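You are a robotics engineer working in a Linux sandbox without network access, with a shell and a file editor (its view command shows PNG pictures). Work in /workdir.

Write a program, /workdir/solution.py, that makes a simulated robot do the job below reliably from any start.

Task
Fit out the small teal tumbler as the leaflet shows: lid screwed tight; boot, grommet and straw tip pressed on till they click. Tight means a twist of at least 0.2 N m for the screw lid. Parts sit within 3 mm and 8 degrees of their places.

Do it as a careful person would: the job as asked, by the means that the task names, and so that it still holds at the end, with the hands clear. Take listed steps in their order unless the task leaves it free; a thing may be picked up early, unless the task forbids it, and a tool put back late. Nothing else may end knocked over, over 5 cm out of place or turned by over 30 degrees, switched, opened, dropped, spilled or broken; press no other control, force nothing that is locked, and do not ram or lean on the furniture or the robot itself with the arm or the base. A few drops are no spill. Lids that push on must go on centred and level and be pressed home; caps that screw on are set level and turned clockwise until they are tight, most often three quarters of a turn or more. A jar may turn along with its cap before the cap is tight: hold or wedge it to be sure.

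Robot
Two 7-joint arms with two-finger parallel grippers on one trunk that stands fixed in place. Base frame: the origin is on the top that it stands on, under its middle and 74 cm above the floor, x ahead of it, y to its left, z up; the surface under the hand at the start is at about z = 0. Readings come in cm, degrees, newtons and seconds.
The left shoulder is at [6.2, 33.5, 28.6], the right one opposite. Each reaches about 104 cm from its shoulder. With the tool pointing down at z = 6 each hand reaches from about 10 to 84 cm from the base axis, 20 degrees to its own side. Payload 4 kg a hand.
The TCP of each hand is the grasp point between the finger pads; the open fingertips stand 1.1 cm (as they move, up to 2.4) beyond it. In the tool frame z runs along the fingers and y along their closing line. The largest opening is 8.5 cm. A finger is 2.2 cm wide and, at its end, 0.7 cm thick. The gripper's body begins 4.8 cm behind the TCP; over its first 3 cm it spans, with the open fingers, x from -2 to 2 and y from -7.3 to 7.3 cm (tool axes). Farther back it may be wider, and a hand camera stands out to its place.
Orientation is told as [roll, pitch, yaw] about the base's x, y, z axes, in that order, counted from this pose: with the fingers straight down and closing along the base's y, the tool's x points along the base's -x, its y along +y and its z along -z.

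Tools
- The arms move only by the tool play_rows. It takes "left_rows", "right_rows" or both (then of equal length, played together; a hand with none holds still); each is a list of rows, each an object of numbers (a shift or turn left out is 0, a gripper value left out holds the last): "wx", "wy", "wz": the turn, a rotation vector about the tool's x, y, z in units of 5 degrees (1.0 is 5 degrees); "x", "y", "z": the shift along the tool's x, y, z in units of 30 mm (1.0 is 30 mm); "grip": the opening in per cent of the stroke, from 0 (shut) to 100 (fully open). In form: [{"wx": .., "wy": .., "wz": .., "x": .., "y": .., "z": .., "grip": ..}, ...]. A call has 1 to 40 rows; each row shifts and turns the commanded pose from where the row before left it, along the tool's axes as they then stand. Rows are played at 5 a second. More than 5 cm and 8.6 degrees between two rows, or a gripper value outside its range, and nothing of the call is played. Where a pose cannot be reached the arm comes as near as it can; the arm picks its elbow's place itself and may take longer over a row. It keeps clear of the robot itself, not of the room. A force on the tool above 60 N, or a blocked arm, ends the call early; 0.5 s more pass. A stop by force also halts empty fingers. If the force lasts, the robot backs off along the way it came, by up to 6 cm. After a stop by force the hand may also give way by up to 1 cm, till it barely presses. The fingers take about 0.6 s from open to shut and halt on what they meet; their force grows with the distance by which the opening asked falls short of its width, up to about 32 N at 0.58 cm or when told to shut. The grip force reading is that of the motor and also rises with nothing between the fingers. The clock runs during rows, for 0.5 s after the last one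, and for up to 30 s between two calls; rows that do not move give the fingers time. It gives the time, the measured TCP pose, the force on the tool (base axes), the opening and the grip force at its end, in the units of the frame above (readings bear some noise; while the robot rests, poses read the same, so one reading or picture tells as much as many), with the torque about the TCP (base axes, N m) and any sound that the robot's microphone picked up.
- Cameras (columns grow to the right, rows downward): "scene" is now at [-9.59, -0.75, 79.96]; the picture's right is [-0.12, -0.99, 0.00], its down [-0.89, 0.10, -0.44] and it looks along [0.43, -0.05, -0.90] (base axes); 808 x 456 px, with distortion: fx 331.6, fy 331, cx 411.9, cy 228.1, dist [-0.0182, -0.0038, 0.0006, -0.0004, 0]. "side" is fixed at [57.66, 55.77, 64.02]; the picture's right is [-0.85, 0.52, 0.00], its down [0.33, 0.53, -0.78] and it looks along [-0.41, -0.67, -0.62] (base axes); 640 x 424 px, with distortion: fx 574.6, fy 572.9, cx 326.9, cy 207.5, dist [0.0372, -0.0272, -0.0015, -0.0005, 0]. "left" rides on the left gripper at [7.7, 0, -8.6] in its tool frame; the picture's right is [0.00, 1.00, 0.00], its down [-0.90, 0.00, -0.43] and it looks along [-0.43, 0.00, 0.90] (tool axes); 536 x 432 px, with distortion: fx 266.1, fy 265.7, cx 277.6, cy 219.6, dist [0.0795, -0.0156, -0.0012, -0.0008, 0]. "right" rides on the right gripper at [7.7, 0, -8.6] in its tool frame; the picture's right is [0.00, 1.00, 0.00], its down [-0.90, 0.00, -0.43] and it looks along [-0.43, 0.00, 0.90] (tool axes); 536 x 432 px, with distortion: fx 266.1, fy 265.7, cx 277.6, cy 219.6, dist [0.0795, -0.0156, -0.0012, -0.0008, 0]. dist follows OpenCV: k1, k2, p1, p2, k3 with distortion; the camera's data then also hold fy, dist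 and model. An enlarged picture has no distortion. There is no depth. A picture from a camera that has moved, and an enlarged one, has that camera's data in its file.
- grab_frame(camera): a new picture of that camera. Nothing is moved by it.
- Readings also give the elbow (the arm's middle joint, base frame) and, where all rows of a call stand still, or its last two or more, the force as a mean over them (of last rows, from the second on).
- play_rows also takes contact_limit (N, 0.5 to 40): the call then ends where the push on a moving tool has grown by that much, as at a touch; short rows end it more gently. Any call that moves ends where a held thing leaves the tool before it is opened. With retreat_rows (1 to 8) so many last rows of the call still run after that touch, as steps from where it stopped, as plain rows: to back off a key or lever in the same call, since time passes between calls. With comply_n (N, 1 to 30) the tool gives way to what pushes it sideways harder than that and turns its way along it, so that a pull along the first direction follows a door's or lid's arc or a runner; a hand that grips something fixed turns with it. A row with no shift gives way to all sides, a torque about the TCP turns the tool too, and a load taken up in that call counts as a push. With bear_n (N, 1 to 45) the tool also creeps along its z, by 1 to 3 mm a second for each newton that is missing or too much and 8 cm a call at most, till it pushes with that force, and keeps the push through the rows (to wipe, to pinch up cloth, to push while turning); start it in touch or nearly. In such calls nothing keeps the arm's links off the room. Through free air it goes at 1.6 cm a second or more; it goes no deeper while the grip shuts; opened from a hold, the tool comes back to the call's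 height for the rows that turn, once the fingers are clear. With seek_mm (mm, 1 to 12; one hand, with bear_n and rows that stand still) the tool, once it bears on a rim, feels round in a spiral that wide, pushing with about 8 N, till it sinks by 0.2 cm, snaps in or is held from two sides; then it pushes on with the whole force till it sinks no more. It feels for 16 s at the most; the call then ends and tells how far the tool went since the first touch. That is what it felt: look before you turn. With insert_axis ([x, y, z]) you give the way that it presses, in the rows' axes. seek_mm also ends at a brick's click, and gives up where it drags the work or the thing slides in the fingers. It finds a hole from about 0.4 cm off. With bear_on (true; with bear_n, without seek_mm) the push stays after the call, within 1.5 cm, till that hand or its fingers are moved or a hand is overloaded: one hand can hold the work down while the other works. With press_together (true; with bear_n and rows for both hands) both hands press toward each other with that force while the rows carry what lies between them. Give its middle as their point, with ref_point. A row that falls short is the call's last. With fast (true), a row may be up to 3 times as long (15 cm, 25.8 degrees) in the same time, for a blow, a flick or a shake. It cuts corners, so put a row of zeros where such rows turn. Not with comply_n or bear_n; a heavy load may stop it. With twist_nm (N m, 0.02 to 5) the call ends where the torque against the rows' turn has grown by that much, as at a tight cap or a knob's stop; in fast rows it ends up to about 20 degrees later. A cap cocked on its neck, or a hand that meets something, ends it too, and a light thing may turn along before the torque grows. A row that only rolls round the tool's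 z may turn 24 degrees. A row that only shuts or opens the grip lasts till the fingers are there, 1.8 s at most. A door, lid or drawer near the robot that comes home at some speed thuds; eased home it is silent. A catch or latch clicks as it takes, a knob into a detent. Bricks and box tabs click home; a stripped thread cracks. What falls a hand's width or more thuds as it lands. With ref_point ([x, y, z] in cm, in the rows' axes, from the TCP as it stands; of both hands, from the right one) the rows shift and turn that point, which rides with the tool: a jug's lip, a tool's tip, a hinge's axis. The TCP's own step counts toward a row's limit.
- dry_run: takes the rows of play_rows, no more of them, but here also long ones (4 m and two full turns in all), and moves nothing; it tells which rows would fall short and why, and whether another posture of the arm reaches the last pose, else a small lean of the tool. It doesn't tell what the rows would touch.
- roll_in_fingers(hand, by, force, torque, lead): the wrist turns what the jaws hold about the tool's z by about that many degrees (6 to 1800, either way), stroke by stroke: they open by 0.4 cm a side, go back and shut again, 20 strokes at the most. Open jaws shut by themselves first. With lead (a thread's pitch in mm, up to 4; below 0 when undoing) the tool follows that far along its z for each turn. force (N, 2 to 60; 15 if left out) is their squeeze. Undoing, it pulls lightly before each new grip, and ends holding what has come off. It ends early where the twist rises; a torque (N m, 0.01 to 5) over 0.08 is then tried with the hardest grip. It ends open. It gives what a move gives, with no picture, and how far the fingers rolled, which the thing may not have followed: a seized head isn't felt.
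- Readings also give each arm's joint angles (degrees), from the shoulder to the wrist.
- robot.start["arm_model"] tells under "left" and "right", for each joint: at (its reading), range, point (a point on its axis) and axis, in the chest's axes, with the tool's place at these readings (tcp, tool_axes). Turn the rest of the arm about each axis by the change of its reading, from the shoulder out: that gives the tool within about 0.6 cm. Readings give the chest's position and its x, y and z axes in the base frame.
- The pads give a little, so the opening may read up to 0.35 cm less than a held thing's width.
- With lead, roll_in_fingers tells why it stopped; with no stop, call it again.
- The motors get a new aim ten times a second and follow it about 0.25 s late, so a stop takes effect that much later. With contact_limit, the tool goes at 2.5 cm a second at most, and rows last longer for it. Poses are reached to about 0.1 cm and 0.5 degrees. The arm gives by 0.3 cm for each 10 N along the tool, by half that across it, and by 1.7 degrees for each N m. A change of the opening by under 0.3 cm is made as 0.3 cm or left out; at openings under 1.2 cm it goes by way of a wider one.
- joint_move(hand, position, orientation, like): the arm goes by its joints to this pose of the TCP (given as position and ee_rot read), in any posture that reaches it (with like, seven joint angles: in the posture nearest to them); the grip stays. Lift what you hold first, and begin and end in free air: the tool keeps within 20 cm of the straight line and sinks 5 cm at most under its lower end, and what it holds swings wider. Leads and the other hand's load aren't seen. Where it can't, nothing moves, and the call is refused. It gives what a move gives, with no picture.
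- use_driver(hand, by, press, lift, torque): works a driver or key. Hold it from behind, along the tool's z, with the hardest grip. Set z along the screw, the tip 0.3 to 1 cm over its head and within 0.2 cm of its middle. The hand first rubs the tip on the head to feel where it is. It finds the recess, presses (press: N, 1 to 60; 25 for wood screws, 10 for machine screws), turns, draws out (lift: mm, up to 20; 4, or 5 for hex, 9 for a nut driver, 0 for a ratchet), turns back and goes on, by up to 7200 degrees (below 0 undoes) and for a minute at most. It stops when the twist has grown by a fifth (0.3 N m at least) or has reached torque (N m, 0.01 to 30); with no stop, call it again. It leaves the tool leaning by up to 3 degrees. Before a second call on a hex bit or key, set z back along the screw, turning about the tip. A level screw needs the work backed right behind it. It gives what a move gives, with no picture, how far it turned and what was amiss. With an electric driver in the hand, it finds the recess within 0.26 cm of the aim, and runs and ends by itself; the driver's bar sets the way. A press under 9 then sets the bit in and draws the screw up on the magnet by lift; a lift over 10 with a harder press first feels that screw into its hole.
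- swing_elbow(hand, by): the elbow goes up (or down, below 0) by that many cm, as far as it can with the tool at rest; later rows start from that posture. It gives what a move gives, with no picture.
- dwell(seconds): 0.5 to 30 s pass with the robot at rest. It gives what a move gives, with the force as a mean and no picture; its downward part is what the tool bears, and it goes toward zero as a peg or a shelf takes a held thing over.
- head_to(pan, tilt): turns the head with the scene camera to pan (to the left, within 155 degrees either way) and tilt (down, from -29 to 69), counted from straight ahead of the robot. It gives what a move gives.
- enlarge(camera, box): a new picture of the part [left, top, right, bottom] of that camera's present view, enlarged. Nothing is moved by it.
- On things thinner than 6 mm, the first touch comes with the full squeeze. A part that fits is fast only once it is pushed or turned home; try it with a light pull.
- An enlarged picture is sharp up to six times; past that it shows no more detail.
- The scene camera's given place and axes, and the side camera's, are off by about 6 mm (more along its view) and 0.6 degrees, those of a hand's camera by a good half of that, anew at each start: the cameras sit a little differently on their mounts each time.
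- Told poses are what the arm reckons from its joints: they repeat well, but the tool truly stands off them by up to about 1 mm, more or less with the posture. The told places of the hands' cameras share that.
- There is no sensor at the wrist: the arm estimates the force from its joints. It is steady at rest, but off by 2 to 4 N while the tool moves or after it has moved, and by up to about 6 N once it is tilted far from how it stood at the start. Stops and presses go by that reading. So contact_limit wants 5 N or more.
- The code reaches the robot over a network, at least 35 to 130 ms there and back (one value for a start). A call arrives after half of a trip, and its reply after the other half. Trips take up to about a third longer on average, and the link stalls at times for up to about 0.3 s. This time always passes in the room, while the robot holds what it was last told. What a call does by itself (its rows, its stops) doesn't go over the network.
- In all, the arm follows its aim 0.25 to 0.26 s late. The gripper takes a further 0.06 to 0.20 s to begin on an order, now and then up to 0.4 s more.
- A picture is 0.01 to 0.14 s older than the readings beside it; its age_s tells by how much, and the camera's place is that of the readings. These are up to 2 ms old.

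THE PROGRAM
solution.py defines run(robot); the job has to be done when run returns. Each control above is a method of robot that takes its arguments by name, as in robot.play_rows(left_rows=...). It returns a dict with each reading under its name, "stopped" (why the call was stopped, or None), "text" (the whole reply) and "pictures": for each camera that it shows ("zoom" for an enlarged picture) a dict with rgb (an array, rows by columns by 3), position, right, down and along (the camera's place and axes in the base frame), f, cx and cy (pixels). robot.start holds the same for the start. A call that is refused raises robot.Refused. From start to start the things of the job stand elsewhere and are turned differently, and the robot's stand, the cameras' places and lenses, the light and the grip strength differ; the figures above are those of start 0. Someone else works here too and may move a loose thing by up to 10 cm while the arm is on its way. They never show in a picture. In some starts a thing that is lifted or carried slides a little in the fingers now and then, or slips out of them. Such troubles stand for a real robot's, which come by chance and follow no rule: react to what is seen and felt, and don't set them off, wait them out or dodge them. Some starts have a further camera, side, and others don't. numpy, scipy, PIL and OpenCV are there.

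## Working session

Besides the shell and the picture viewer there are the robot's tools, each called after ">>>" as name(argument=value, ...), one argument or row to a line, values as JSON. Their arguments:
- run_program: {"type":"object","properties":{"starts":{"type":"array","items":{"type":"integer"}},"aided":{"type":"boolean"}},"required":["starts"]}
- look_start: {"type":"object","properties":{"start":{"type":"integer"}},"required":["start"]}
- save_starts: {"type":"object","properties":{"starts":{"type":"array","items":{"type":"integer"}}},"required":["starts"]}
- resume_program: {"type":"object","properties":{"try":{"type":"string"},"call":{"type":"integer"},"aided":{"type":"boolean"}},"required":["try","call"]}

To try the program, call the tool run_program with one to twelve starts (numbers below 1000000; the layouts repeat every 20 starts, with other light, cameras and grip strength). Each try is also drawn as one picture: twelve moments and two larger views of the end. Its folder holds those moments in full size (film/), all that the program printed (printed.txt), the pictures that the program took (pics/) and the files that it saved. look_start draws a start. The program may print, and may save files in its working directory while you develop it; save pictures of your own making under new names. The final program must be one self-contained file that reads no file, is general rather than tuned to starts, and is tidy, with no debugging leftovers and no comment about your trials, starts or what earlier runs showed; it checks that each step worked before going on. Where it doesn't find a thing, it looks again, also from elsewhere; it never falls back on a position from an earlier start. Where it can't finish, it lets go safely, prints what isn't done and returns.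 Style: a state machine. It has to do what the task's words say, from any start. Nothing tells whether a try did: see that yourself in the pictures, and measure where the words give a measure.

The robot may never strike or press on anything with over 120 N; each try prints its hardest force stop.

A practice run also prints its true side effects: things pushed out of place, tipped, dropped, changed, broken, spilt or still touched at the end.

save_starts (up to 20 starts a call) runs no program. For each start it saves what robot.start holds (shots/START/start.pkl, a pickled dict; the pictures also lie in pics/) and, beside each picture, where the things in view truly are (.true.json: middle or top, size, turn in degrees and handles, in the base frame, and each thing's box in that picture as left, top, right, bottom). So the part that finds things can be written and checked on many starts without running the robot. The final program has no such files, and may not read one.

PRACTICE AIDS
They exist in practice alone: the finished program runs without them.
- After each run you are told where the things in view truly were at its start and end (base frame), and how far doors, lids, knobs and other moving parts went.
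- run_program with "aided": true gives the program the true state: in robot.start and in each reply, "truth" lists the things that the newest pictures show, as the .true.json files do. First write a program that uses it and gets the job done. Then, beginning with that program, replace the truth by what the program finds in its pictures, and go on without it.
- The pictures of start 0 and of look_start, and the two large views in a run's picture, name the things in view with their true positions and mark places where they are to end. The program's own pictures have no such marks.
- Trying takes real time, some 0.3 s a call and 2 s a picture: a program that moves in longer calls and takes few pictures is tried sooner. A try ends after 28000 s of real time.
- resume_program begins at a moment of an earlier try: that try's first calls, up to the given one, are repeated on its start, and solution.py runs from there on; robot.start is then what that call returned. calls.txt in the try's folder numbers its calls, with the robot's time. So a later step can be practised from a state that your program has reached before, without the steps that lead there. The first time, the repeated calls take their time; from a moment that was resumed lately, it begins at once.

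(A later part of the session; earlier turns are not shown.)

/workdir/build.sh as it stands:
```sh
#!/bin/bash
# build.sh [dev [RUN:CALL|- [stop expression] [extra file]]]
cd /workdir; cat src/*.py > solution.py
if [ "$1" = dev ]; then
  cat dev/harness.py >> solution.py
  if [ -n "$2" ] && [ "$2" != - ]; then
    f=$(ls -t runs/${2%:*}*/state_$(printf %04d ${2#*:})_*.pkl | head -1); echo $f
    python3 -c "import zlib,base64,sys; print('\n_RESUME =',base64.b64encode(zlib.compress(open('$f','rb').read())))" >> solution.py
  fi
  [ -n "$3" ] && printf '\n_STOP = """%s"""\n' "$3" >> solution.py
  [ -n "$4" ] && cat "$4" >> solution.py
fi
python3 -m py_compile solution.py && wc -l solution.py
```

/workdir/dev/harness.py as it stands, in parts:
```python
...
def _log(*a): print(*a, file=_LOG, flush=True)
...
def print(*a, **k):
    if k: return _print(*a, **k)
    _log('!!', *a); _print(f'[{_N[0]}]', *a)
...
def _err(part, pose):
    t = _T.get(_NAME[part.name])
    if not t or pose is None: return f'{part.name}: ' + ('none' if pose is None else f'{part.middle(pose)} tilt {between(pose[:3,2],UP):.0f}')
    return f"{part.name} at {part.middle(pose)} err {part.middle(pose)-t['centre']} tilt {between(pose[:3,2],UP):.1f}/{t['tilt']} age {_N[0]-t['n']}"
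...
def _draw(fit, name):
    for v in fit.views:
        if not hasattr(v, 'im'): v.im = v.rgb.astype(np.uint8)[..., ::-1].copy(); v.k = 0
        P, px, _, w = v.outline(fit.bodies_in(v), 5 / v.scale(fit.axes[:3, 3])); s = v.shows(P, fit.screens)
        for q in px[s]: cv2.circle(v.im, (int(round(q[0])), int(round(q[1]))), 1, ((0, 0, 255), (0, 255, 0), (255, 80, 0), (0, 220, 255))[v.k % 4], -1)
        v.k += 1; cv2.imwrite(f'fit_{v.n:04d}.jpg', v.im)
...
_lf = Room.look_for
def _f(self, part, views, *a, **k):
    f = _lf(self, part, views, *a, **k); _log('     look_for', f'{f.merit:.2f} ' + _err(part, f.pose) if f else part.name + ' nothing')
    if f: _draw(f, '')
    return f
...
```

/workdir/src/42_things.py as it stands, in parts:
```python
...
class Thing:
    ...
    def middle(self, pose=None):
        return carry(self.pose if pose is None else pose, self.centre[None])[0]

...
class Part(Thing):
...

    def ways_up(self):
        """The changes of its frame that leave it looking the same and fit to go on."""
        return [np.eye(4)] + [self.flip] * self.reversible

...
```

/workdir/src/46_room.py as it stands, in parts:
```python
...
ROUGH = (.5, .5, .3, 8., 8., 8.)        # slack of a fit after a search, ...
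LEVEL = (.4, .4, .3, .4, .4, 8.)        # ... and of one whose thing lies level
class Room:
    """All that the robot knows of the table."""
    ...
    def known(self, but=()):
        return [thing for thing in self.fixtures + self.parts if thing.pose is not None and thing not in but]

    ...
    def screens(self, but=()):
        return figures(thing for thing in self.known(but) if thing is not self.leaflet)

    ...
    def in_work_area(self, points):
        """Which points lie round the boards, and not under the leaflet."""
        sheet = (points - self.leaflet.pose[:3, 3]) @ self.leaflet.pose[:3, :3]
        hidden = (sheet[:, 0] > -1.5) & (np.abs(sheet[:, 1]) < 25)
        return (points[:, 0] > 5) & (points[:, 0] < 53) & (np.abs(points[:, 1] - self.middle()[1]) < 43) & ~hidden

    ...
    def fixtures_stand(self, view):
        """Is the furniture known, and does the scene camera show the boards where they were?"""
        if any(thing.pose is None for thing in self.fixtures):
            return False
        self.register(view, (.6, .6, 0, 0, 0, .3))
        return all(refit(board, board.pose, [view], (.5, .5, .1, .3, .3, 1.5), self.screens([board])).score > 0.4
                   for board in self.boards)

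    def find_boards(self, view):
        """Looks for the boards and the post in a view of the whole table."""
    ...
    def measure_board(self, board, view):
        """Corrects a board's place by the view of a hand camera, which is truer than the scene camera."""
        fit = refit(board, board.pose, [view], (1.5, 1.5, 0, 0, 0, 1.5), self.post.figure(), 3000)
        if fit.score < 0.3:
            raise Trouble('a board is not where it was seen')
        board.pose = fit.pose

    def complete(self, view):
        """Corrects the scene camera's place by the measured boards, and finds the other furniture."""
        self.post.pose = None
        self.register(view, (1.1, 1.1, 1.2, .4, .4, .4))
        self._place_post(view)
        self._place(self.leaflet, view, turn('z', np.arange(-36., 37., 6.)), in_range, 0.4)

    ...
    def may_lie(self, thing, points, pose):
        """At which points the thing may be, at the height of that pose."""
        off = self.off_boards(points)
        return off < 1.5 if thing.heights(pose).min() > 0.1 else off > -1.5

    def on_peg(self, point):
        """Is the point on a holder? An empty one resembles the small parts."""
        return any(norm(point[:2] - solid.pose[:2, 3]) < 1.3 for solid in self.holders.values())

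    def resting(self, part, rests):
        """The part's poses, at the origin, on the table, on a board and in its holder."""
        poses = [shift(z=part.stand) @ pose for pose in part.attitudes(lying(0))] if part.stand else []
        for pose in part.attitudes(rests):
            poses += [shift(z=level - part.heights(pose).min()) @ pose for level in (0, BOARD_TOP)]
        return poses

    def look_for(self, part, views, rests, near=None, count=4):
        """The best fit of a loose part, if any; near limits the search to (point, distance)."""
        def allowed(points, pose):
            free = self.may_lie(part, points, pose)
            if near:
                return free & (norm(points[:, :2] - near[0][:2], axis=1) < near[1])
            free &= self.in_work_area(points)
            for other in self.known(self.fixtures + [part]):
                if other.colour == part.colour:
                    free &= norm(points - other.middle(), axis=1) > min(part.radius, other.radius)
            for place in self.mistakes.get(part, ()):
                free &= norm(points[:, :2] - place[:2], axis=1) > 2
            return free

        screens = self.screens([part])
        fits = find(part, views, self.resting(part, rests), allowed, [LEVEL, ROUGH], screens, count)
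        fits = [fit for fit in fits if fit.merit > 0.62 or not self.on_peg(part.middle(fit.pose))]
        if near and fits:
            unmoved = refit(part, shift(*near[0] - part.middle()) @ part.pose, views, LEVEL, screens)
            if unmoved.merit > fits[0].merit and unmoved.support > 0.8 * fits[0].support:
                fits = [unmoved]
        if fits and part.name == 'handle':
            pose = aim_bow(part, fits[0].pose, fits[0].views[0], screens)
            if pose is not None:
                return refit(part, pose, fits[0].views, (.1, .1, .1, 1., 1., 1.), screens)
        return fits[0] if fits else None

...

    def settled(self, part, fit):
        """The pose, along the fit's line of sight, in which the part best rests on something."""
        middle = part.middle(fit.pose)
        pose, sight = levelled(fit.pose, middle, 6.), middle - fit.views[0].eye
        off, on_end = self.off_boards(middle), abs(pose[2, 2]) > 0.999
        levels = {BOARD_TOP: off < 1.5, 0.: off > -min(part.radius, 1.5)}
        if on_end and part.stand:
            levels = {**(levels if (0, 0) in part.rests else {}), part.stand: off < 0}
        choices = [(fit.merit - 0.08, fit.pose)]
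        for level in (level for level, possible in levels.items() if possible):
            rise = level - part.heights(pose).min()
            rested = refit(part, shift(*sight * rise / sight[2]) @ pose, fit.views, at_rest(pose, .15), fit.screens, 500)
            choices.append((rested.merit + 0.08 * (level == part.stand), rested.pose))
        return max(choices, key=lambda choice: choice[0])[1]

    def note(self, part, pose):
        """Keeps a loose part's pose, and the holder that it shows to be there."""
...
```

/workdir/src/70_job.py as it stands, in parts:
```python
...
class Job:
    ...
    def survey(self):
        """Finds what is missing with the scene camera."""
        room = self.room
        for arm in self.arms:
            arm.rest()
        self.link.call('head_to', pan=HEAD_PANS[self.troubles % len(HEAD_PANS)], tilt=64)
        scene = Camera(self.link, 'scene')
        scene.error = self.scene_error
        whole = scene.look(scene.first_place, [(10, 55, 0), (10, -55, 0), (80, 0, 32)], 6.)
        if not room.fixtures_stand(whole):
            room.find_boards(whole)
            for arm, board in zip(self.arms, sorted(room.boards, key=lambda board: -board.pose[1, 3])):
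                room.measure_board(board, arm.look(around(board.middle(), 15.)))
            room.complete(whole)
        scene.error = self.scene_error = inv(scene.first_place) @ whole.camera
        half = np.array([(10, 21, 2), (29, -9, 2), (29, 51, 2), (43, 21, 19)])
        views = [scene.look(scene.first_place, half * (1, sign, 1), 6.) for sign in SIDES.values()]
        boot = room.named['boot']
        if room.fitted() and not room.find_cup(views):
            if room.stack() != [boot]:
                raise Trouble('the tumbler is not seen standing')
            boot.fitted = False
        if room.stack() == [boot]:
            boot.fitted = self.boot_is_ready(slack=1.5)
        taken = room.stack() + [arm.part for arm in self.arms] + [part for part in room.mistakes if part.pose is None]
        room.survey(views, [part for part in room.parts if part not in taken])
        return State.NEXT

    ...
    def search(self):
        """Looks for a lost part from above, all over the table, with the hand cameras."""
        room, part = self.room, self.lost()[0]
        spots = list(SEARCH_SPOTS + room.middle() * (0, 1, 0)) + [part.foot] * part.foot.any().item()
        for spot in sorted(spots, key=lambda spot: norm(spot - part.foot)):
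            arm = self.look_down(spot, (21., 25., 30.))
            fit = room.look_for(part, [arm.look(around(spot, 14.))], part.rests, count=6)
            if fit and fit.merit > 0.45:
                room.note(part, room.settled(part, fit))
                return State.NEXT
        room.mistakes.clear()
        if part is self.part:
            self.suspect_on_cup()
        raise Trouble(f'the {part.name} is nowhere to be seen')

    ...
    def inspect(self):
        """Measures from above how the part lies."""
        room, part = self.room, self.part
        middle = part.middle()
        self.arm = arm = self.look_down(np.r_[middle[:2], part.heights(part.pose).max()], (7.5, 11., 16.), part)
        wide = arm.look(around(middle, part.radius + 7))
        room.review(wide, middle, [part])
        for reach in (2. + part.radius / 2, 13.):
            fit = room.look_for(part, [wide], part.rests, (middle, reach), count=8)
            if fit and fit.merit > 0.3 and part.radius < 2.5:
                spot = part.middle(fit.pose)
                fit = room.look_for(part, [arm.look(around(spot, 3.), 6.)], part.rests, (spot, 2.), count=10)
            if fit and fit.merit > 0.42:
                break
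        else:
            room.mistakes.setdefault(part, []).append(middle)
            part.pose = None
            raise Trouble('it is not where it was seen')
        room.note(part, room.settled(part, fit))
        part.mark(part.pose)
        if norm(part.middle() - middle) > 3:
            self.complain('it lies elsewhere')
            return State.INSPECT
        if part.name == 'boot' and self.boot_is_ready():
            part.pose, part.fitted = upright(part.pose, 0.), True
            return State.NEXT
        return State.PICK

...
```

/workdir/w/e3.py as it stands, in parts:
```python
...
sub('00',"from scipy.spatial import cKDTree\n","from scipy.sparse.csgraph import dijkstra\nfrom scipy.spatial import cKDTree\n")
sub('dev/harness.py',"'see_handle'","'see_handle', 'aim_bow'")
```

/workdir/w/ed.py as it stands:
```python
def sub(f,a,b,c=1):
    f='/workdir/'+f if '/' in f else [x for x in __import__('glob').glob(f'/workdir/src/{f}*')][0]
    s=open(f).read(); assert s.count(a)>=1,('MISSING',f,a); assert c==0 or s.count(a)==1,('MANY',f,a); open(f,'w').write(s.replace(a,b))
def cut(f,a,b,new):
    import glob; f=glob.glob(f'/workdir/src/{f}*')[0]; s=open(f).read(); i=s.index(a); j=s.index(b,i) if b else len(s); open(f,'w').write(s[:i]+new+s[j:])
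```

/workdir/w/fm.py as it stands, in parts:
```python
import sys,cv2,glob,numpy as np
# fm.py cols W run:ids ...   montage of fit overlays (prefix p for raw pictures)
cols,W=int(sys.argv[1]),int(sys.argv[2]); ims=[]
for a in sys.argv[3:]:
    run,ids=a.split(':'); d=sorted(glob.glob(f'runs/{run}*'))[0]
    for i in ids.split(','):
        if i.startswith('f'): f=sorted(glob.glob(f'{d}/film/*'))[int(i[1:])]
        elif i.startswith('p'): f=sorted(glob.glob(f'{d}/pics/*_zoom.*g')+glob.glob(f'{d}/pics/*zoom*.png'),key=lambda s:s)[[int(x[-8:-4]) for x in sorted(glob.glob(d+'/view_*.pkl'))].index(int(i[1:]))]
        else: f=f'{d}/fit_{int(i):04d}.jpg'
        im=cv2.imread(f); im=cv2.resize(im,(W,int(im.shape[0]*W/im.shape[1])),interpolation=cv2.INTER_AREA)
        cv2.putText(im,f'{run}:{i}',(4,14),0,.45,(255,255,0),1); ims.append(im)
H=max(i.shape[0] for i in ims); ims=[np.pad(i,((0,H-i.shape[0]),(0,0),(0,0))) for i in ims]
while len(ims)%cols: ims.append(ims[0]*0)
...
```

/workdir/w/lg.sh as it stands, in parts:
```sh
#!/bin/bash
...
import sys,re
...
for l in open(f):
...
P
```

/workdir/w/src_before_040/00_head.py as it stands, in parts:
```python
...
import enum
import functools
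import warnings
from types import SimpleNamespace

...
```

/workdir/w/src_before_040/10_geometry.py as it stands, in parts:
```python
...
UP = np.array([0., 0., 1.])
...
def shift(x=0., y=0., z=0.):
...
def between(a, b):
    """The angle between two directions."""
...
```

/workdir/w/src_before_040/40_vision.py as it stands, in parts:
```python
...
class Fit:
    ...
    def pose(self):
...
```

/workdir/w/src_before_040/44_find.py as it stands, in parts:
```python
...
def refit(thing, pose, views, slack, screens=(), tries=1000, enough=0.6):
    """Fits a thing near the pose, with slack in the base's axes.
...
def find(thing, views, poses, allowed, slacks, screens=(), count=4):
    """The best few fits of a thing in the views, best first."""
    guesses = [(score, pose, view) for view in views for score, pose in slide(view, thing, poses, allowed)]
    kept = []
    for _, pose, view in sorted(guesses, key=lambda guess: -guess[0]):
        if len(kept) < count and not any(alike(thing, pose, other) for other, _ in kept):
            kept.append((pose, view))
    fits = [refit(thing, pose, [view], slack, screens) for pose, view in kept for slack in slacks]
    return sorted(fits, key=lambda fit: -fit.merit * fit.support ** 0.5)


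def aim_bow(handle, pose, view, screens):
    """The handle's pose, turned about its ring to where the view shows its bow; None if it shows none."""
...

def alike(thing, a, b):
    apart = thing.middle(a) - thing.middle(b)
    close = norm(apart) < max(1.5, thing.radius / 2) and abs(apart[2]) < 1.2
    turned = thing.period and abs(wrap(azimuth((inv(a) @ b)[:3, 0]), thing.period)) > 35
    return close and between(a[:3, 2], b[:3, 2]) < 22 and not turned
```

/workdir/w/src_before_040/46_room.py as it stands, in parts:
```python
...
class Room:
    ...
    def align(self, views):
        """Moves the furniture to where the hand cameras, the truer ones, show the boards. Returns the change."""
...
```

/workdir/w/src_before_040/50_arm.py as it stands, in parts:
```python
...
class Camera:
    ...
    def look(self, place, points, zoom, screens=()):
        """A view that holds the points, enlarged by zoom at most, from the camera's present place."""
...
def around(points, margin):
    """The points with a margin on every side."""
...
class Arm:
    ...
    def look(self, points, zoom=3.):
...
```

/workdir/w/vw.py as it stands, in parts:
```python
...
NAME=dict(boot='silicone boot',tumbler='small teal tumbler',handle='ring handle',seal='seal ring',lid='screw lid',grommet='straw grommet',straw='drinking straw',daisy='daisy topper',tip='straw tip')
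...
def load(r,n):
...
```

```bash
cd /workdir; grep -n '^!!\|MOVED' runs/039_start422/log.txt | head -30; w/lg.sh 039_start422 105 135 | cut -c1-170 | grep -v settled; echo; w/lg.sh 039_start422 400 430 | cut -c1-170| grep -v settled
```

```text
236:!! handle: it is not where it was seen
508:   MOVED ring handle [24.8, -4.6, 8.4] [23.7, -3.8, 8.4] 0
767:!! daisy: it is not where it was seen
1003:!! The tumbler is fitted out.
  108 l n2 t=184.9 p=[24.99,-2.95,12.97] r=[0.2,-2.1,-60.2] F=[-1.4,2.4,19.3] w=5.21 T[25.1,-3.2,6.8]/1 heard: snap
   after insert cpu 0.0: tumbler at [24.87 -2.88 6.75] err [-0.23 0.22 -0.05] tilt 0.0/0
== check tumbler [110]
  113 look left
     fit cup_shift score 0.86 shown 0.34 step [0.07 -0.12 -0.] [-0. -0. 0.]
   after check cpu 0.5: tumbler at [24.93 -3. 6.75] err [-0.17 0.1 -0.05] tilt 0.0/0
== inspect handle [113]
  116 look left
     fit look_for:handle score 0.08 shown 1.00 step [-0.24 0.57 -0.06] [0.04 0.05 7.18]
     look_for 0.29 handle at [33.34 -18.72 3.07] err [6.94 -27.92 -2.83] tilt 90.0/0
     fit look_for:handle score 0.08 shown 1.00 step [-0.24 0.57 -0.06] [0.04 0.05 7.18]
     look_for 0.22 handle at [38.09 -20.74 4.47] err [11.69 -29.94 -1.43] tilt 90.0/0
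   after inspect cpu 20.2: handle: none
!! handle: it is not where it was seen
== recover handle [116]
== survey handle [118]
  124 look scene
     fit <genexpr>:board score 0.94 shown 1.00 step [0.04 0.07 -0.01] [0.05 0.07 0.36]
     fit <genexpr>:board score 0.88 shown 0.89 step [0.08 -0.01 -0.] [-0. -0.01 -0.08]
  125 look scene
  126 look scene
     look_for 0.83 seal at [28.02 19.06 2.91] err [-0.28 0.06 0.01] tilt 1.8/0
     look_for 0.84 lid at [36.58 -21.23 2.78] err [-0.12 0.17 -0.02] tilt 0.0/0
     look_for 0.69 grommet at [27.5 -24.75 2.54] err [-0.4 0.35 0.54] tilt 0.0/0
     look_for 0.83 straw at [39.32 -34.26 9.05] err [-0.18 0.14 -0.05] tilt 0.0/0
     look_for 0.49 daisy at [28.09 -30.42 3.19] err [-0.21 0.18 -0.01] tilt 0.0/0
     look_for 0.33 tip at [27.57 -30.13 3.06] err [-1.03 5.97 -0.84] tilt 0.0/0
     look_for 0.39 daisy at [11.93 -50.86 1.66] err [-16.37 -20.26 -1.54] tilt 90.0/0
     look_for 0.00 tip at [25.35 10.22 2.45] err [-3.25 46.32 -1.45] tilt 90.0/0
== search handle [126]
  131 look left
     fit look_for:handle score 0.84 shown 0.58 step [-0.01 0. 0.02] [0.18 0.11 -0.03]
     look_for 0.78 handle at [26.08 9.43 6.03] err [-0.32 0.23 0.13] tilt 0.5/0
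   after search cpu 9.9: handle at [26.08 9.43 6.03] err [-0.32 0.23 0.13] tilt 0.5/0
== inspect handle [131]
  134 look left
     fit look_for:handle score 0.83 shown 1.00 step [0.05 -0.11 0.02] [-0.12 0.12 -0.35]
     fit look_for:handle score 0.83 shown 1.00 step [-0. -0. -0.] [-0.02 0.08 0.16]
     look_for 0.72 handle at [26.13 9.32 6.05] err [-0.27 0.12 0.15] tilt 0.3/0
   after inspect cpu 6.5: handle at [26.13 9.32 6.05] err [-0.27 0.12 0.15] tilt 0.3/0
== pick handle [134]

  402 look left
     fit cup_shift score 0.83 shown 0.76 step [-0. 0.02 0.] [0. 0.03 -0.]
     fit <genexpr>:straw score 0.74 shown 0.37 step [0. 0. -0.01] [-0.02 0.01 0.05]
     fit <genexpr>:straw score 0.74 shown 0.38 step [0.08 0.1 -0.05] [0.51 -0.41 0.]
     look_on_cup straw at [25. -3.5 10.09] err [-0.1 -0.3 -0.01] tilt 1.0/0
   after check cpu 1.9: straw at [25. -3.5 10.1] err [-0.1 -0.3 -0.] tilt 1.0/0
== inspect daisy [402]
  409 look right
     fit look_for:daisy score 0.03 shown 1.00 step [0.33 -0.07 -0.05] [-0.01 -0.01 -5.48]
     look_for 0.23 daisy at [11.72 -47.84 1.79] err [-16.48 -17.24 -1.41] tilt 104.7/0
     fit look_for:daisy score 0.03 shown 1.00 step [0.33 -0.07 -0.05] [-0.01 -0.01 -5.48]
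     look_for 0.27 daisy at [12.81 -46.03 1.78] err [-15.39 -15.43 -1.42] tilt 90.0/0
   after inspect cpu 9.7: daisy: none
!! daisy: it is not where it was seen
== recover daisy [409]
== survey daisy [411]
  416 look scene
     fit <genexpr>:board score 0.94 shown 1.00 step [0.02 -0.01 -0.] [0.06 0.05 0.58]
     fit <genexpr>:board score 0.88 shown 1.00 step [0.61 -0.16 0.] [0. 0.01 0.41]
  417 look scene
  418 look scene
     look_for 0.32 tip at [27.47 -30.08 3.86] err [-1.13 6.02 -0.04] tilt 0.0/0
     look_for 0.12 tip at [25.93 12.03 2.45] err [-2.67 48.13 -1.45] tilt 90.0/0
== search daisy [418]
  423 look left
     look_for 0.23 daisy at [23.85 -0.93 1.76] err [-4.35 29.67 -1.44] tilt 90.0/0
  430 look right
     look_for 0.23 daisy at [18.9 -15.53 1.58] err [-9.3 15.07 -1.62] tilt 90.1/0
```

```bash
cd /workdir; grep -n '^!!\|MOVED' runs/039_start425/log.txt | head -30; w/lg.sh 039_start425 24 75 | cut -c1-170 | grep -v settled
```

```text
85:!! boot: no hand can take it where it lies
89:!! boot: no hand can get at it
170:!! tumbler: it has moved
529:   MOVED ring handle [23.1, -4.3, 8.4] [22.4, -3.4, 8.4] 0
903:!! The tumbler is fitted out.
  24 look scene
  25 look left
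  26 look right
     fit align score 0.79 shown 0.54 step [0.45 -1.4 -0.] [0. -0. 0.76]
  27 look scene
  28 look scene
     look_for 0.70 boot at [23.86 -3.14 1.14] err [0.26 -0.04 -0.16] tilt 0.1/0
     look_for 0.69 tumbler at [32.14 22.16 4.47] err [0.14 0.06 -0.13] tilt 89.7/90
     fit look_for:handle score 0.81 shown 1.00 step [-0. -0. 0.] [0.02 -0. 0.19]
     look_for 0.59 handle at [22.89 13.36 6.08] err [-0.01 -0.04 0.18] tilt 1.1/0
     look_for 0.88 seal at [23.46 23.42 2.25] err [0.36 0.12 -0.65] tilt 0.0/0
     look_for 0.73 lid at [24.05 -3.15 0.94] err [-10.15 10.25 -1.86] tilt 0.0/0
     look_for 0.73 grommet at [23.32 -14.59 1.99] err [0.32 -0.09 -0.01] tilt 0.0/0
     look_for 0.90 straw at [32.85 -26.03 9.] err [0.35 -0.03 -0.1] tilt 0.0/0
     look_for 0.81 daisy at [22.89 -20.24 2.35] err [0.69 -0.24 -0.85] tilt 3.7/0
     look_for 0.85 tip at [21.59 -25.32 3.92] err [0.19 0.08 0.02] tilt 10.9/0
     look_for 0.53 boot at [25.17 15.88 3.08] err [1.57 18.98 1.78] tilt 1.0/0
     look_for 0.52 boot at [34.49 -13.54 2.39] err [10.89 -10.44 1.09] tilt 25.6/0
== inspect boot [28]
  33 look right
     fit look_for:boot score 0.24 shown 0.93 step [-0.43 -0.09 0.12] [0.01 0.12 -1.]
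     look_for 0.58 boot at [33.55 -13.35 0.74] err [9.95 -10.25 -0.56] tilt 180.0/0
   after inspect cpu 2.4: boot at [33.55 -13.35 0.74] err [9.95 -10.25 -0.56] tilt 180.0/0
== pick boot [33]
!! boot: no hand can take it where it lies
   after pick cpu 0.0: boot at [33.55 -13.35 0.74] err [9.95 -10.25 -0.56] tilt 180.0/0
== sweep boot [33]
   after sweep cpu 1.2: boot at [33.55 -13.35 0.74] err [9.95 -10.25 -0.56] tilt 180.0/0
!! boot: no hand can get at it
== recover boot [33]
== survey boot [35]
  41 look scene
     fit <genexpr>:board score 0.91 shown 0.93 step [-0.04 -0.03 0.01] [0.04 0.02 0.01]
     fit <genexpr>:board score 0.93 shown 0.88 step [0.37 -0.07 0.02] [-0.05 0.02 0.21]
  42 look scene
  43 look scene
     look_for 0.74 boot at [23.77 -3.17 1.16] err [0.17 -0.07 -0.14] tilt 0.9/0
     look_for 0.71 tumbler at [32.08 22.13 4.48] err [0.08 0.03 -0.12] tilt 89.7/90
     fit look_for:handle score 0.81 shown 0.99 step [-0.01 0. 0.01] [0.13 0.2 -0.17]
     look_for 0.59 handle at [22.86 13.34 6.05] err [-0.04 -0.06 0.15] tilt 1.2/0
     look_for 0.84 seal at [23.4 23.39 2.26] err [0.3 0.09 -0.64] tilt 0.0/0
     look_for 0.69 lid at [34.44 -13.47 2.74] err [0.24 -0.07 -0.06] tilt 0.0/0
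     look_for 0.74 grommet at [23.26 -14.62 1.96] err [0.26 -0.12 -0.04] tilt 0.6/0
     look_for 0.88 straw at [32.5 -25.89 9.03] err [-0. 0.11 -0.07] tilt 2.1/0
     look_for 0.73 daisy at [22.49 -20.07 3.12] err [0.29 -0.07 -0.08] tilt 2.6/0
     look_for 0.78 tip at [22.08 -25.79 3.1] err [0.68 -0.39 -0.8] tilt 0.0/0
== inspect boot [43]
  48 look right
     fit look_for:boot score 0.72 shown 1.00 step [-0.22 0.25 -0.08] [-0.08 0.02 -0.02]
     look_for 0.70 boot at [23.53 -2.92 1.19] err [-0.07 0.18 -0.11] tilt 0.3/0
   after inspect cpu 2.1: boot at [23.51 -2.88 1.27] err [-0.09 0.22 -0.03] tilt 0.0/0
== inspect tumbler [48]
  52 look right
     fit look_for:tumbler score 0.80 shown 1.00 step [0.02 0.26 -0.06] [-0.16 0.12 -0.07]
     look_for 0.86 tumbler at [31.92 22.19 4.31] err [-0.08 0.09 -0.29] tilt 86.7/90
   after inspect cpu 2.6: tumbler at [31.92 22.19 4.31] err [-0.08 0.09 -0.29] tilt 86.7/90
== pick tumbler [52]
  55 look right
     fit pick:tumbler score 0.18 shown 0.98 step [-0.37 -0.19 0.] [1.61 -1.14 2.08]
     fit pick:tumbler score 0.17 shown 1.00 step [-0.28 -0.24 0.14] [2.62 -2.03 1.]
   after pick cpu 0.8: tumbler at [31.92 22.19 4.31] err [-1.28 2.19 -0.39] tilt 86.7/90
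!! tumbler: it has moved
== recover tumbler [55]
== survey tumbler [57]
  64 look scene
     fit <genexpr>:board score 0.90 shown 0.94 step [-0.04 -0.16 0.01] [0.07 0.05 -0.06]
     fit <genexpr>:board score 0.95 shown 0.89 step [0.03 0.02 0.02] [-0.05 0.02 -0.43]
  65 look scene
  66 look scene
     look_for 0.72 tumbler at [33.43 20.28 4.43] err [0.23 0.28 -0.27] tilt 89.7/90
     fit look_for:handle score 0.81 shown 1.00 step [-0.01 -0. 0.] [0.01 0. 0.22]
     look_for 0.59 handle at [22.78 13.63 6.09] err [-0.12 0.23 0.19] tilt 1.2/0
     look_for 0.86 seal at [23.43 23.68 2.26] err [0.33 0.38 -0.64] tilt 0.0/0
     look_for 0.71 lid at [34.14 -13.28 2.73] err [-0.06 0.12 -0.07] tilt 1.0/0
     look_for 0.71 grommet at [22.98 -14.33 1.96] err [-0.02 0.17 -0.04] tilt 0.8/0
     look_for 0.87 straw at [32.14 -25.68 9.02] err [-0.36 0.32 -0.08] tilt 1.9/0
     look_for 0.78 daisy at [22.16 -19.77 3.13] err [-0.04 0.23 -0.07] tilt 1.2/0
     look_for 0.80 tip at [21.71 -25.46 3.12] err [0.31 -0.06 -0.78] tilt 1.5/0
== inspect tumbler [66]
  70 look left
     fit look_for:tumbler score 0.67 shown 1.00 step [-0.11 -0.19 -0.01] [0. -0. 0.03]
     look_for 0.65 tumbler at [33.16 20.02 4.68] err [-0.04 0.02 -0.02] tilt 90.0/90
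   after inspect cpu 2.2: tumbler at [33.15 20.01 4.7] err [-0.05 0.01 -0.] tilt 90.0/90
== pick tumbler [70]
```

```bash
cd /workdir; w/lg.sh 039_start422 24 30 | cut -c1-170 | grep -v settled; python3 w/fm.py 2 700 039_start422:26,27,125,126
```

```text
  25 look scene
  26 look left
  27 look right
     fit align score 0.80 shown 0.46 step [0.79 0.24 -0.] [-0. -0. -0.15]
  28 look scene
  29 look scene
     look_for 0.75 boot at [27.65 -13.47 1.15] err [0.35 -0.07 -0.15] tilt 0.1/0
     look_for 0.80 tumbler at [41.23 1.85 3.15] err [1.23 -0.05 -1.45] tilt 90.2/90
     look_for 0.55 handle at [29.56 -14.38 3.35] err [3.16 -23.58 -2.55] tilt 174.1/0
     look_for 0.83 seal at [28.51 18.94 2.88] err [0.21 -0.06 -0.02] tilt 1.7/0
     look_for 0.85 lid at [37.02 -21.38 2.75] err [0.32 0.02 -0.05] tilt 1.2/0
     look_for 0.69 grommet at [27.94 -24.88 2.55] err [0.04 0.22 0.55] tilt 0.0/0
     look_for 0.86 straw at [39.74 -34.4 9.05] err [0.24 -0. -0.05] tilt 0.0/0
     look_for 0.49 daisy at [28.52 -30.55 3.19] err [0.22 0.05 -0.01] tilt 0.0/0
     look_for 0.57 tip at [29.27 -36.47 3.09] err [0.67 -0.37 -0.81] tilt 0.0/0
     look_for 0.62 daisy at [50.82 -42.25 1.73] err [22.52 -11.65 -1.47] tilt 90.1/0
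== inspect boot [29]
```

View /workdir/w/m.png

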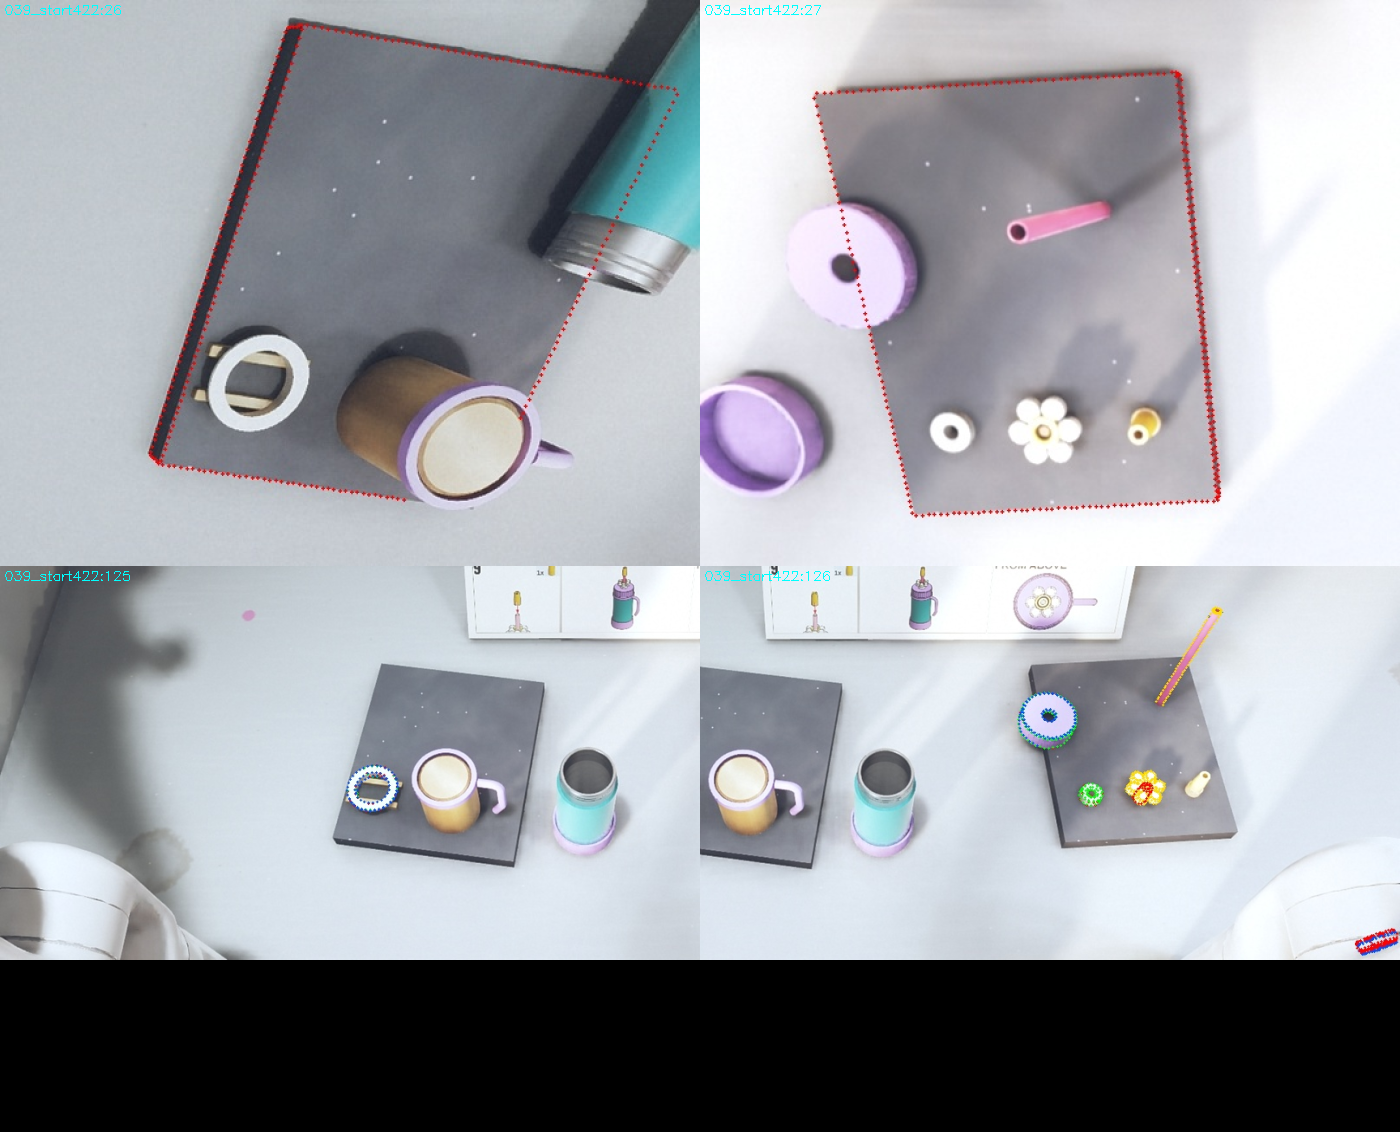

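```bash
cd /workdir; cat > w/f4.py <<'P'
exec(open('/workdir/w/vw.py').read())
import re,time
mode=sys.argv[1]
for d in sorted(sum((glob.glob(f'/workdir/runs/{r}*') for r in sys.argv[2:]),[])):
    r=os.path.basename(d); L=open(d+'/log.txt').read()
    m=re.search(r'(\d+) enlarge left.*\n  (\d+) enlarge right.*\n     fit align.*\n  (\d+) enlarge scene.*\n  (\d+) enlarge scene',L)
    if not m: continue
    ids=[int(x) for x in m.groups()]; ids=[ids[0]-1]+ids
    (w,_,D),(l,_,_),(rr,_,_),(h1,_,D1),(h2,_,_)=[load(r,i) for i in ids]
    room=Room(); T=D1['truth']
    room.find_boards(w)
    for v,b in zip((l,rr),sorted(room.boards,key=lambda b:-b.pose[1,3])): room.measure_board(b,v)
    room.complete(w); h1.camera=h2.camera=w.camera
    t=time.process_time()
    room.survey([h1,h2]+[l,rr]*(mode=='4'),room.parts)
    out=[]
    for p in room.parts:
        tr=T[NAME[p.name]]
        if p.pose is None: out.append(f'{p.name}:NONE'); continue
        e=p.middle()-tr['centre']; dt=abs(between(p.pose[:3,2],UP)-tr['tilt'])
        if norm(e[:2])>1.5: out.append(f'{p.name}:WRONG{e}')
        elif abs(e[2])>.45 or 15<dt<170: out.append(f'{p.name}:z{e[2]:.1f}/t{dt:.0f}')
    print(r[-3:],f'{time.process_time()-t:.0f}s',*out,flush=True)
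P
(python3 w/f4.py 2 039 037 032 > w/o1.txt 2>&1 &  python3 w/f4.py 4 039 037 032 > w/o2.txt 2>&1; wait); paste -d'\n' w/o1.txt w/o2.txt
```

```text
Still running in the background as job /tmp/bash_jobs.1000/363c7ed241d8 (pid 11003).
```

```bash
cd /workdir; paste -d'\n' w/o1.txt w/o2.txt
```

```text
328 9s grommet:z-0.2/t51
328 15s grommet:z-0.2/t51
334 10s
334 16s
342 11s tumbler:WRONG[ 1.5  -0.09 -1.7 ]
342 18s tumbler:WRONG[ 1.5  -0.09 -1.7 ]
351 10s grommet:z1.7/t51
351 17s grommet:z1.7/t51
400 10s
400 16s
401 11s
401 20s
402 10s
402 21s straw:WRONG[ 5.7  -4.09 -5.95]
403 10s
403 20s
404 13s
404 21s
405 12s
405 20s
406 12s
406 19s
407 12s
407 20s
408 12s grommet:z-0.2/t51
408 20s grommet:z-0.2/t51
409 12s
409 18s
410 11s
410 19s
411 11s grommet:z1.7/t51
411 19s grommet:z1.7/t51
412 12s grommet:z-0.1/t51 tip:z-0.7/t12
412 22s grommet:z-0.1/t51
413 12s
413 21s
414 12s
414 18s
415 13s tip:z-0.7/t11
415 22s
416 13s
416 22s
417 11s tip:z-0.7/t7
417 20s tip:z-0.7/t7
418 11s
418 20s
419 13s
419 20s
422 47s tumbler:z-1.7/t0 handle:WRONG[  3.17 -23.57  -2.55] daisy:WRONG[-0.79 34.16 -1.46]
422 22s tumbler:z-1.7/t0 handle:WRONG[  3.17 -23.57  -2.55] straw:WRONG[ 6.95 -4.77 -7.63]
423 13s
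423 19s
425 12s tip:z-0.7/t12
425 21s
428 11s grommet:z1.6/t51
428 18s grommet:z1.6/t51
```

```bash
cd /workdir; cat src/00_head.py; python3 - <<'P'
exec(open('w/ed.py').read())
cut('46','    def look_for(self','    def settled(self','''    def sightings(self, part, views, rests, near=None, count=6):
        """The fits of a loose part, best first; near limits the search to (point, distance)."""
        def allowed(points, pose):
            free = self.may_lie(part, points, pose)
            if near:
                return free & (norm(points[:, :2] - near[0][:2], axis=1) < near[1])
            free &= self.in_work_area(points)
            cores = points - part.middle(pose) + part.core(pose)
            for other in self.known(self.fixtures + [part]):
                if other.colour == part.colour:
                    free &= norm(cores - other.core(other.pose), axis=1) > min(part.radius, other.radius)
            for place in self.mistakes.get(part, ()):
                free &= norm(points[:, :2] - place[:2], axis=1) > 2
            return free

        fits = find(part, views, self.resting(part, rests), allowed, [LEVEL, ROUGH], self.screens([part]), count)
        return [fit for fit in fits if fit.merit > 0.62 or not self.on_peg(part.middle(fit.pose))]

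    def look_for(self, part, view, near=None, count=6):
        """The best fit of a loose part that may lie any way up, if there is one."""
        fits = self.sightings(part, [view], part.rests, near, count)
        if near and fits:
            unmoved = refit(part, shift(*near[0] - part.middle()) @ part.pose, [view], LEVEL, fits[0].screens)
            if unmoved.merit > fits[0].merit and unmoved.support > 0.8 * fits[0].support:
                fits = [unmoved]
        return with_bow(part, fits[0]) if fits else None

    def survey(self, wide, close, parts):
        """Looks for these parts: as they usually lie, in the wide views and then the close ones, then any way up.

        A part that does not show is taken to be hidden where it was last seen."""
        last_seen = {part: part.pose for part in parts}
        for part in parts:
            part.pose = None
        for views, count, least in ((wide, 1, 0.55), (close, 1, 0.55), (wide + close, None, 0.3)):
            for colour in dict.fromkeys(part.colour for part in parts):
                group = [part for part in parts if part.colour == colour and part.pose is None]
                choices = [[(part, fit) for fit in self.sightings(part, views, part.rests[:count]) if fit.merit > least]
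                           for part in group]
                for part, fit in share_out(choices):
                    self.note(part, self.settled(part, with_bow(part, fit)))
        for part in parts:
            part.pose = last_seen[part] if part.pose is None else part.pose

''')
sub('44','''    return sorted(fits, key=lambda fit: -fit.merit * fit.support ** 0.5)
''','''    return sorted(fits, key=worth, reverse=True)


def worth(fit):
    """Ranks the fits: a good one that explains many edges comes first."""
    return fit.merit * fit.support ** 0.5


def share_out(choices):
    """From each list of (part, fit) one at most, so that they explain most and no two claim the same place."""
    def apart(chosen):
        cores = [part.core(fit.pose)[:2] for part, fit in chosen]
        return all(norm(a - b) > 2.5 for a, b in itertools.combinations(cores, 2))

    ways = ([choice for choice in way if choice] for way in itertools.product(*(c + [None] for c in choices)))
    return max(filter(apart, ways), key=lambda chosen: sum(worth(fit) for _, fit in chosen))
''')
sub('44','''def alike(thing''','''def with_bow(part, fit):
    """The fit; for the handle, one with the bow where the view shows it."""
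    pose = aim_bow(part, fit.pose, fit.views[0], fit.screens) if part.name == 'handle' else None
    return fit if pose is None else refit(part, pose, fit.views, (.1, .1, .1, 1., 1., 1.), fit.screens)


def alike(thing''')
sub('42','''    def ways_up(self):''','''    def core(self, pose):
        """The middle of its main body."""
        return (pose @ self.shell[0].pose)[:3, 3]

    def ways_up(self):''')
sub('00','import functools\n','import functools\nimport itertools\n')
sub('70',"room.look_for(part, [arm.look(around(spot, 14.))], part.rests, count=6)","room.look_for(part, arm.look(around(spot, 14.)))")
sub('70',"room.look_for(part, [wide], part.rests, (middle, reach), count=8)","room.look_for(part, wide, (middle, reach), count=8)")
sub('70',"room.look_for(part, [arm.look(around(spot, 3.), 6.)], part.rests, (spot, 2.), count=10)","room.look_for(part, arm.look(around(spot, 3.), 6.), (spot, 2.), count=10)")
sub('70','''        if not room.fixtures_stand(whole):
            room.find_boards(whole)
            for arm, board in zip(self.arms, sorted(room.boards, key=lambda board: -board.pose[1, 3])):
                room.measure_board(board, arm.look(around(board.middle(), 15.)))
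            room.complete(whole)
''','''        known = room.fixtures_stand(whole)
        if not known:
            room.find_boards(whole)
        boards = sorted(room.boards, key=lambda board: -board.pose[1, 3])
        close = [arm.look(around(board.middle(), 15.)) for arm, board in zip(self.arms, boards)]
        if not known:
            for board, view in zip(boards, close):
                room.measure_board(board, view)
            room.complete(whole)
''')
sub('70',"room.survey(views, [part","room.survey(views, close, [part")
sub('dev/harness.py',"def _f(self, part, views, *a, **k):\n    f = _lf(self, part, views, *a, **k)","def _f(self, part, views, *a, **k):\n    f = _lf(self, part, views, *a, **k)")
open('dev/harness.py','a').write('''_so = share_out
def share_out(choices):
    r = _so(choices)
    for part, f in r: _log('     survey', f'{f.merit:.2f} ' + _err(part, f.pose)); _draw(f, '')
    return r
''')
sub('w/f4.py',"room.survey([h1,h2]+[l,rr]*(mode=='4'),room.parts)","room.survey([h1,h2],[l,rr],room.parts)")
P
grep -n "look_for\|^def rod" -A1 src/*.py | grep -v '^--' | head -30; (python3 w/f4.py 2 039 036 035 > w/o1.txt 2>&1 &  python3 w/f4.py 4 037 032 031 > w/o2.txt 2>&1; wait); cat w/o1.txt w/o2.txt
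```

```text
"""Fits out the teal tumbler as its leaflet shows."""
import contextlib
import copy
import enum
import functools
import warnings
from types import SimpleNamespace

import cv2
import numpy as np
from numpy.linalg import inv, norm
from scipy.sparse.csgraph import dijkstra
from scipy.spatial import cKDTree
from scipy.spatial.transform import Rotation


class Trouble(Exception):
    """A step went wrong and has to be begun anew."""


src/10_geometry.py:87:def rod(radius, bottom, top, x=0., y=0.):
src/10_geometry.py-88-    return Solid(shift(x, y, (bottom + top) / 2), (radius, (top - bottom) / 2), cylinder=True)
src/46_room.py:230:    def look_for(self, part, view, near=None, count=6):
src/46_room.py-231-        """The best fit of a loose part that may lie any way up, if there is one."""
src/70_job.py:106:            fit = room.look_for(part, arm.look(around(spot, 14.)))
src/70_job.py-107-            if fit and fit.merit > 0.45:
src/70_job.py:153:            fit = room.look_for(part, wide, (middle, reach), count=8)
src/70_job.py-154-            if fit and fit.merit > 0.3 and part.radius < 2.5:
src/70_job.py:156:                fit = room.look_for(part, arm.look(around(spot, 3.), 6.), (spot, 2.), count=10)
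src/70_job.py-157-            if fit and fit.merit > 0.42:
Traceback (most recent call last):
  File "/workdir/w/f4.py", line 9, in <module>
    (w,_,D),(l,_,_),(rr,_,_),(h1,_,D1),(h2,_,_)=[load(r,i) for i in ids]
                                                 ~~~~^^^^^
  File "<string>", line 12, in load
  File "/workdir/src/46_room.py", line 11, in __init__
    self.parts = make_parts()
                 ~~~~~~~~~~^^
  File "/workdir/src/42_things.py", line 118, in make_parts
    Part('boot', 'purple',
    ~~~~^^^^^^^^^^^^^^^^^^
  File "/workdir/src/42_things.py", line 69, in __init__
    super().__init__(*description, **more)
    ~~~~~~~~~~~~~~~~^^^^^^^^^^^^^^^^^^^^^^
  File "/workdir/src/42_things.py", line 16, in __init__
    self.hull = np.concatenate([body.outline(eye, 0.3)[:, :3] for body in bodies for eye in 99 * np.eye(3)])
                                ~~~~~~~~~~~~^^^^^^^^^^
  File "/workdir/src/30_shapes.py", line 92, in outline
    return np.concatenate([self._rims(eye, spacing), self._flanks(eye, spacing)])
                           ~~~~~~~~~~^^^^^^^^^^^^^^
  File "/workdir/src/30_shapes.py", line 97, in _rims
    k, angles = share_out(counts.astype(int))
                ~~~~~~~~~^^^^^^^^^^^^^^^^^^^^
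  File "/workdir/src/44_find.py", line 81, in share_out
    ways = ([choice for choice in way if choice] for way in itertools.product(*(c + [None] for c in choices)))
                                                            ~~~~~~~~~~~~~~~~~^^^^^^^^^^^^^^^^^^^^^^^^^^^^^^^^
  File "/workdir/src/44_find.py", line 81, in <genexpr>
    ways = ([choice for choice in way if choice] for way in itertools.product(*(c + [None] for c in choices)))
                                                                                ~~^~~~~~~~
TypeError: unsupported operand type(s) for +: 'int' and 'NoneType'
Traceback (most recent call last):
  File "/workdir/w/f4.py", line 9, in <module>
    (w,_,D),(l,_,_),(rr,_,_),(h1,_,D1),(h2,_,_)=[load(r,i) for i in ids]
                                                 ~~~~^^^^^
  File "<string>", line 12, in load
  File "/workdir/src/46_room.py", line 11, in __init__
    self.parts = make_parts()
                 ~~~~~~~~~~^^
  File "/workdir/src/42_things.py", line 118, in make_parts
    Part('boot', 'purple',
    ~~~~^^^^^^^^^^^^^^^^^^
  File "/workdir/src/42_things.py", line 69, in __init__
    super().__init__(*description, **more)
    ~~~~~~~~~~~~~~~~^^^^^^^^^^^^^^^^^^^^^^
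  File "/workdir/src/42_things.py", line 16, in __init__
    self.hull = np.concatenate([body.outline(eye, 0.3)[:, :3] for body in bodies for eye in 99 * np.eye(3)])
                                ~~~~~~~~~~~~^^^^^^^^^^
  File "/workdir/src/30_shapes.py", line 92, in outline
    return np.concatenate([self._rims(eye, spacing), self._flanks(eye, spacing)])
                           ~~~~~~~~~~^^^^^^^^^^^^^^
  File "/workdir/src/30_shapes.py", line 97, in _rims
    k, angles = share_out(counts.astype(int))
                ~~~~~~~~~^^^^^^^^^^^^^^^^^^^^
  File "/workdir/src/44_find.py", line 81, in share_out
    ways = ([choice for choice in way if choice] for way in itertools.product(*(c + [None] for c in choices)))
                                                            ~~~~~~~~~~~~~~~~~^^^^^^^^^^^^^^^^^^^^^^^^^^^^^^^^
  File "/workdir/src/44_find.py", line 81, in <genexpr>
    ways = ([choice for choice in way if choice] for way in itertools.product(*(c + [None] for c in choices)))
                                                                                ~~^~~~~~~~
TypeError: unsupported operand type(s) for +: 'int' and 'NoneType'
```

```bash
cd /workdir; sed -i 's/share_out/allot/g' src/44_find.py src/46_room.py dev/harness.py; (python3 w/f4.py 2 039 036 035 > w/o1.txt 2>&1 &  python3 w/f4.py 4 037 032 031 > w/o2.txt 2>&1; wait); cat w/o1.txt w/o2.txt | tail -50
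```

```text
412 14s grommet:z-0.1/t51 tip:z-0.7/t12
413 12s
414 11s
415 11s tip:z-0.7/t11
416 11s
417 11s tip:z-0.7/t7
418 10s
419 12s
422 18s tumbler:z-1.7/t0
423 12s
425 11s tip:z-0.7/t12
428 10s grommet:z1.6/t51
328 13s grommet:z-0.2/t51
334 13s
342 11s tumbler:WRONG[ 1.5 -0.1 -1.7]
351 11s grommet:z1.7/t51
400 11s
401 12s
402 11s
403 11s
404 12s
405 11s
406 11s
407 11s
408 10s grommet:z-0.2/t51
409 10s
410 10s
411 9s grommet:z1.7/t51
```

```bash
cd /workdir; ./build.sh dev
```

```text
2605 solution.py
```

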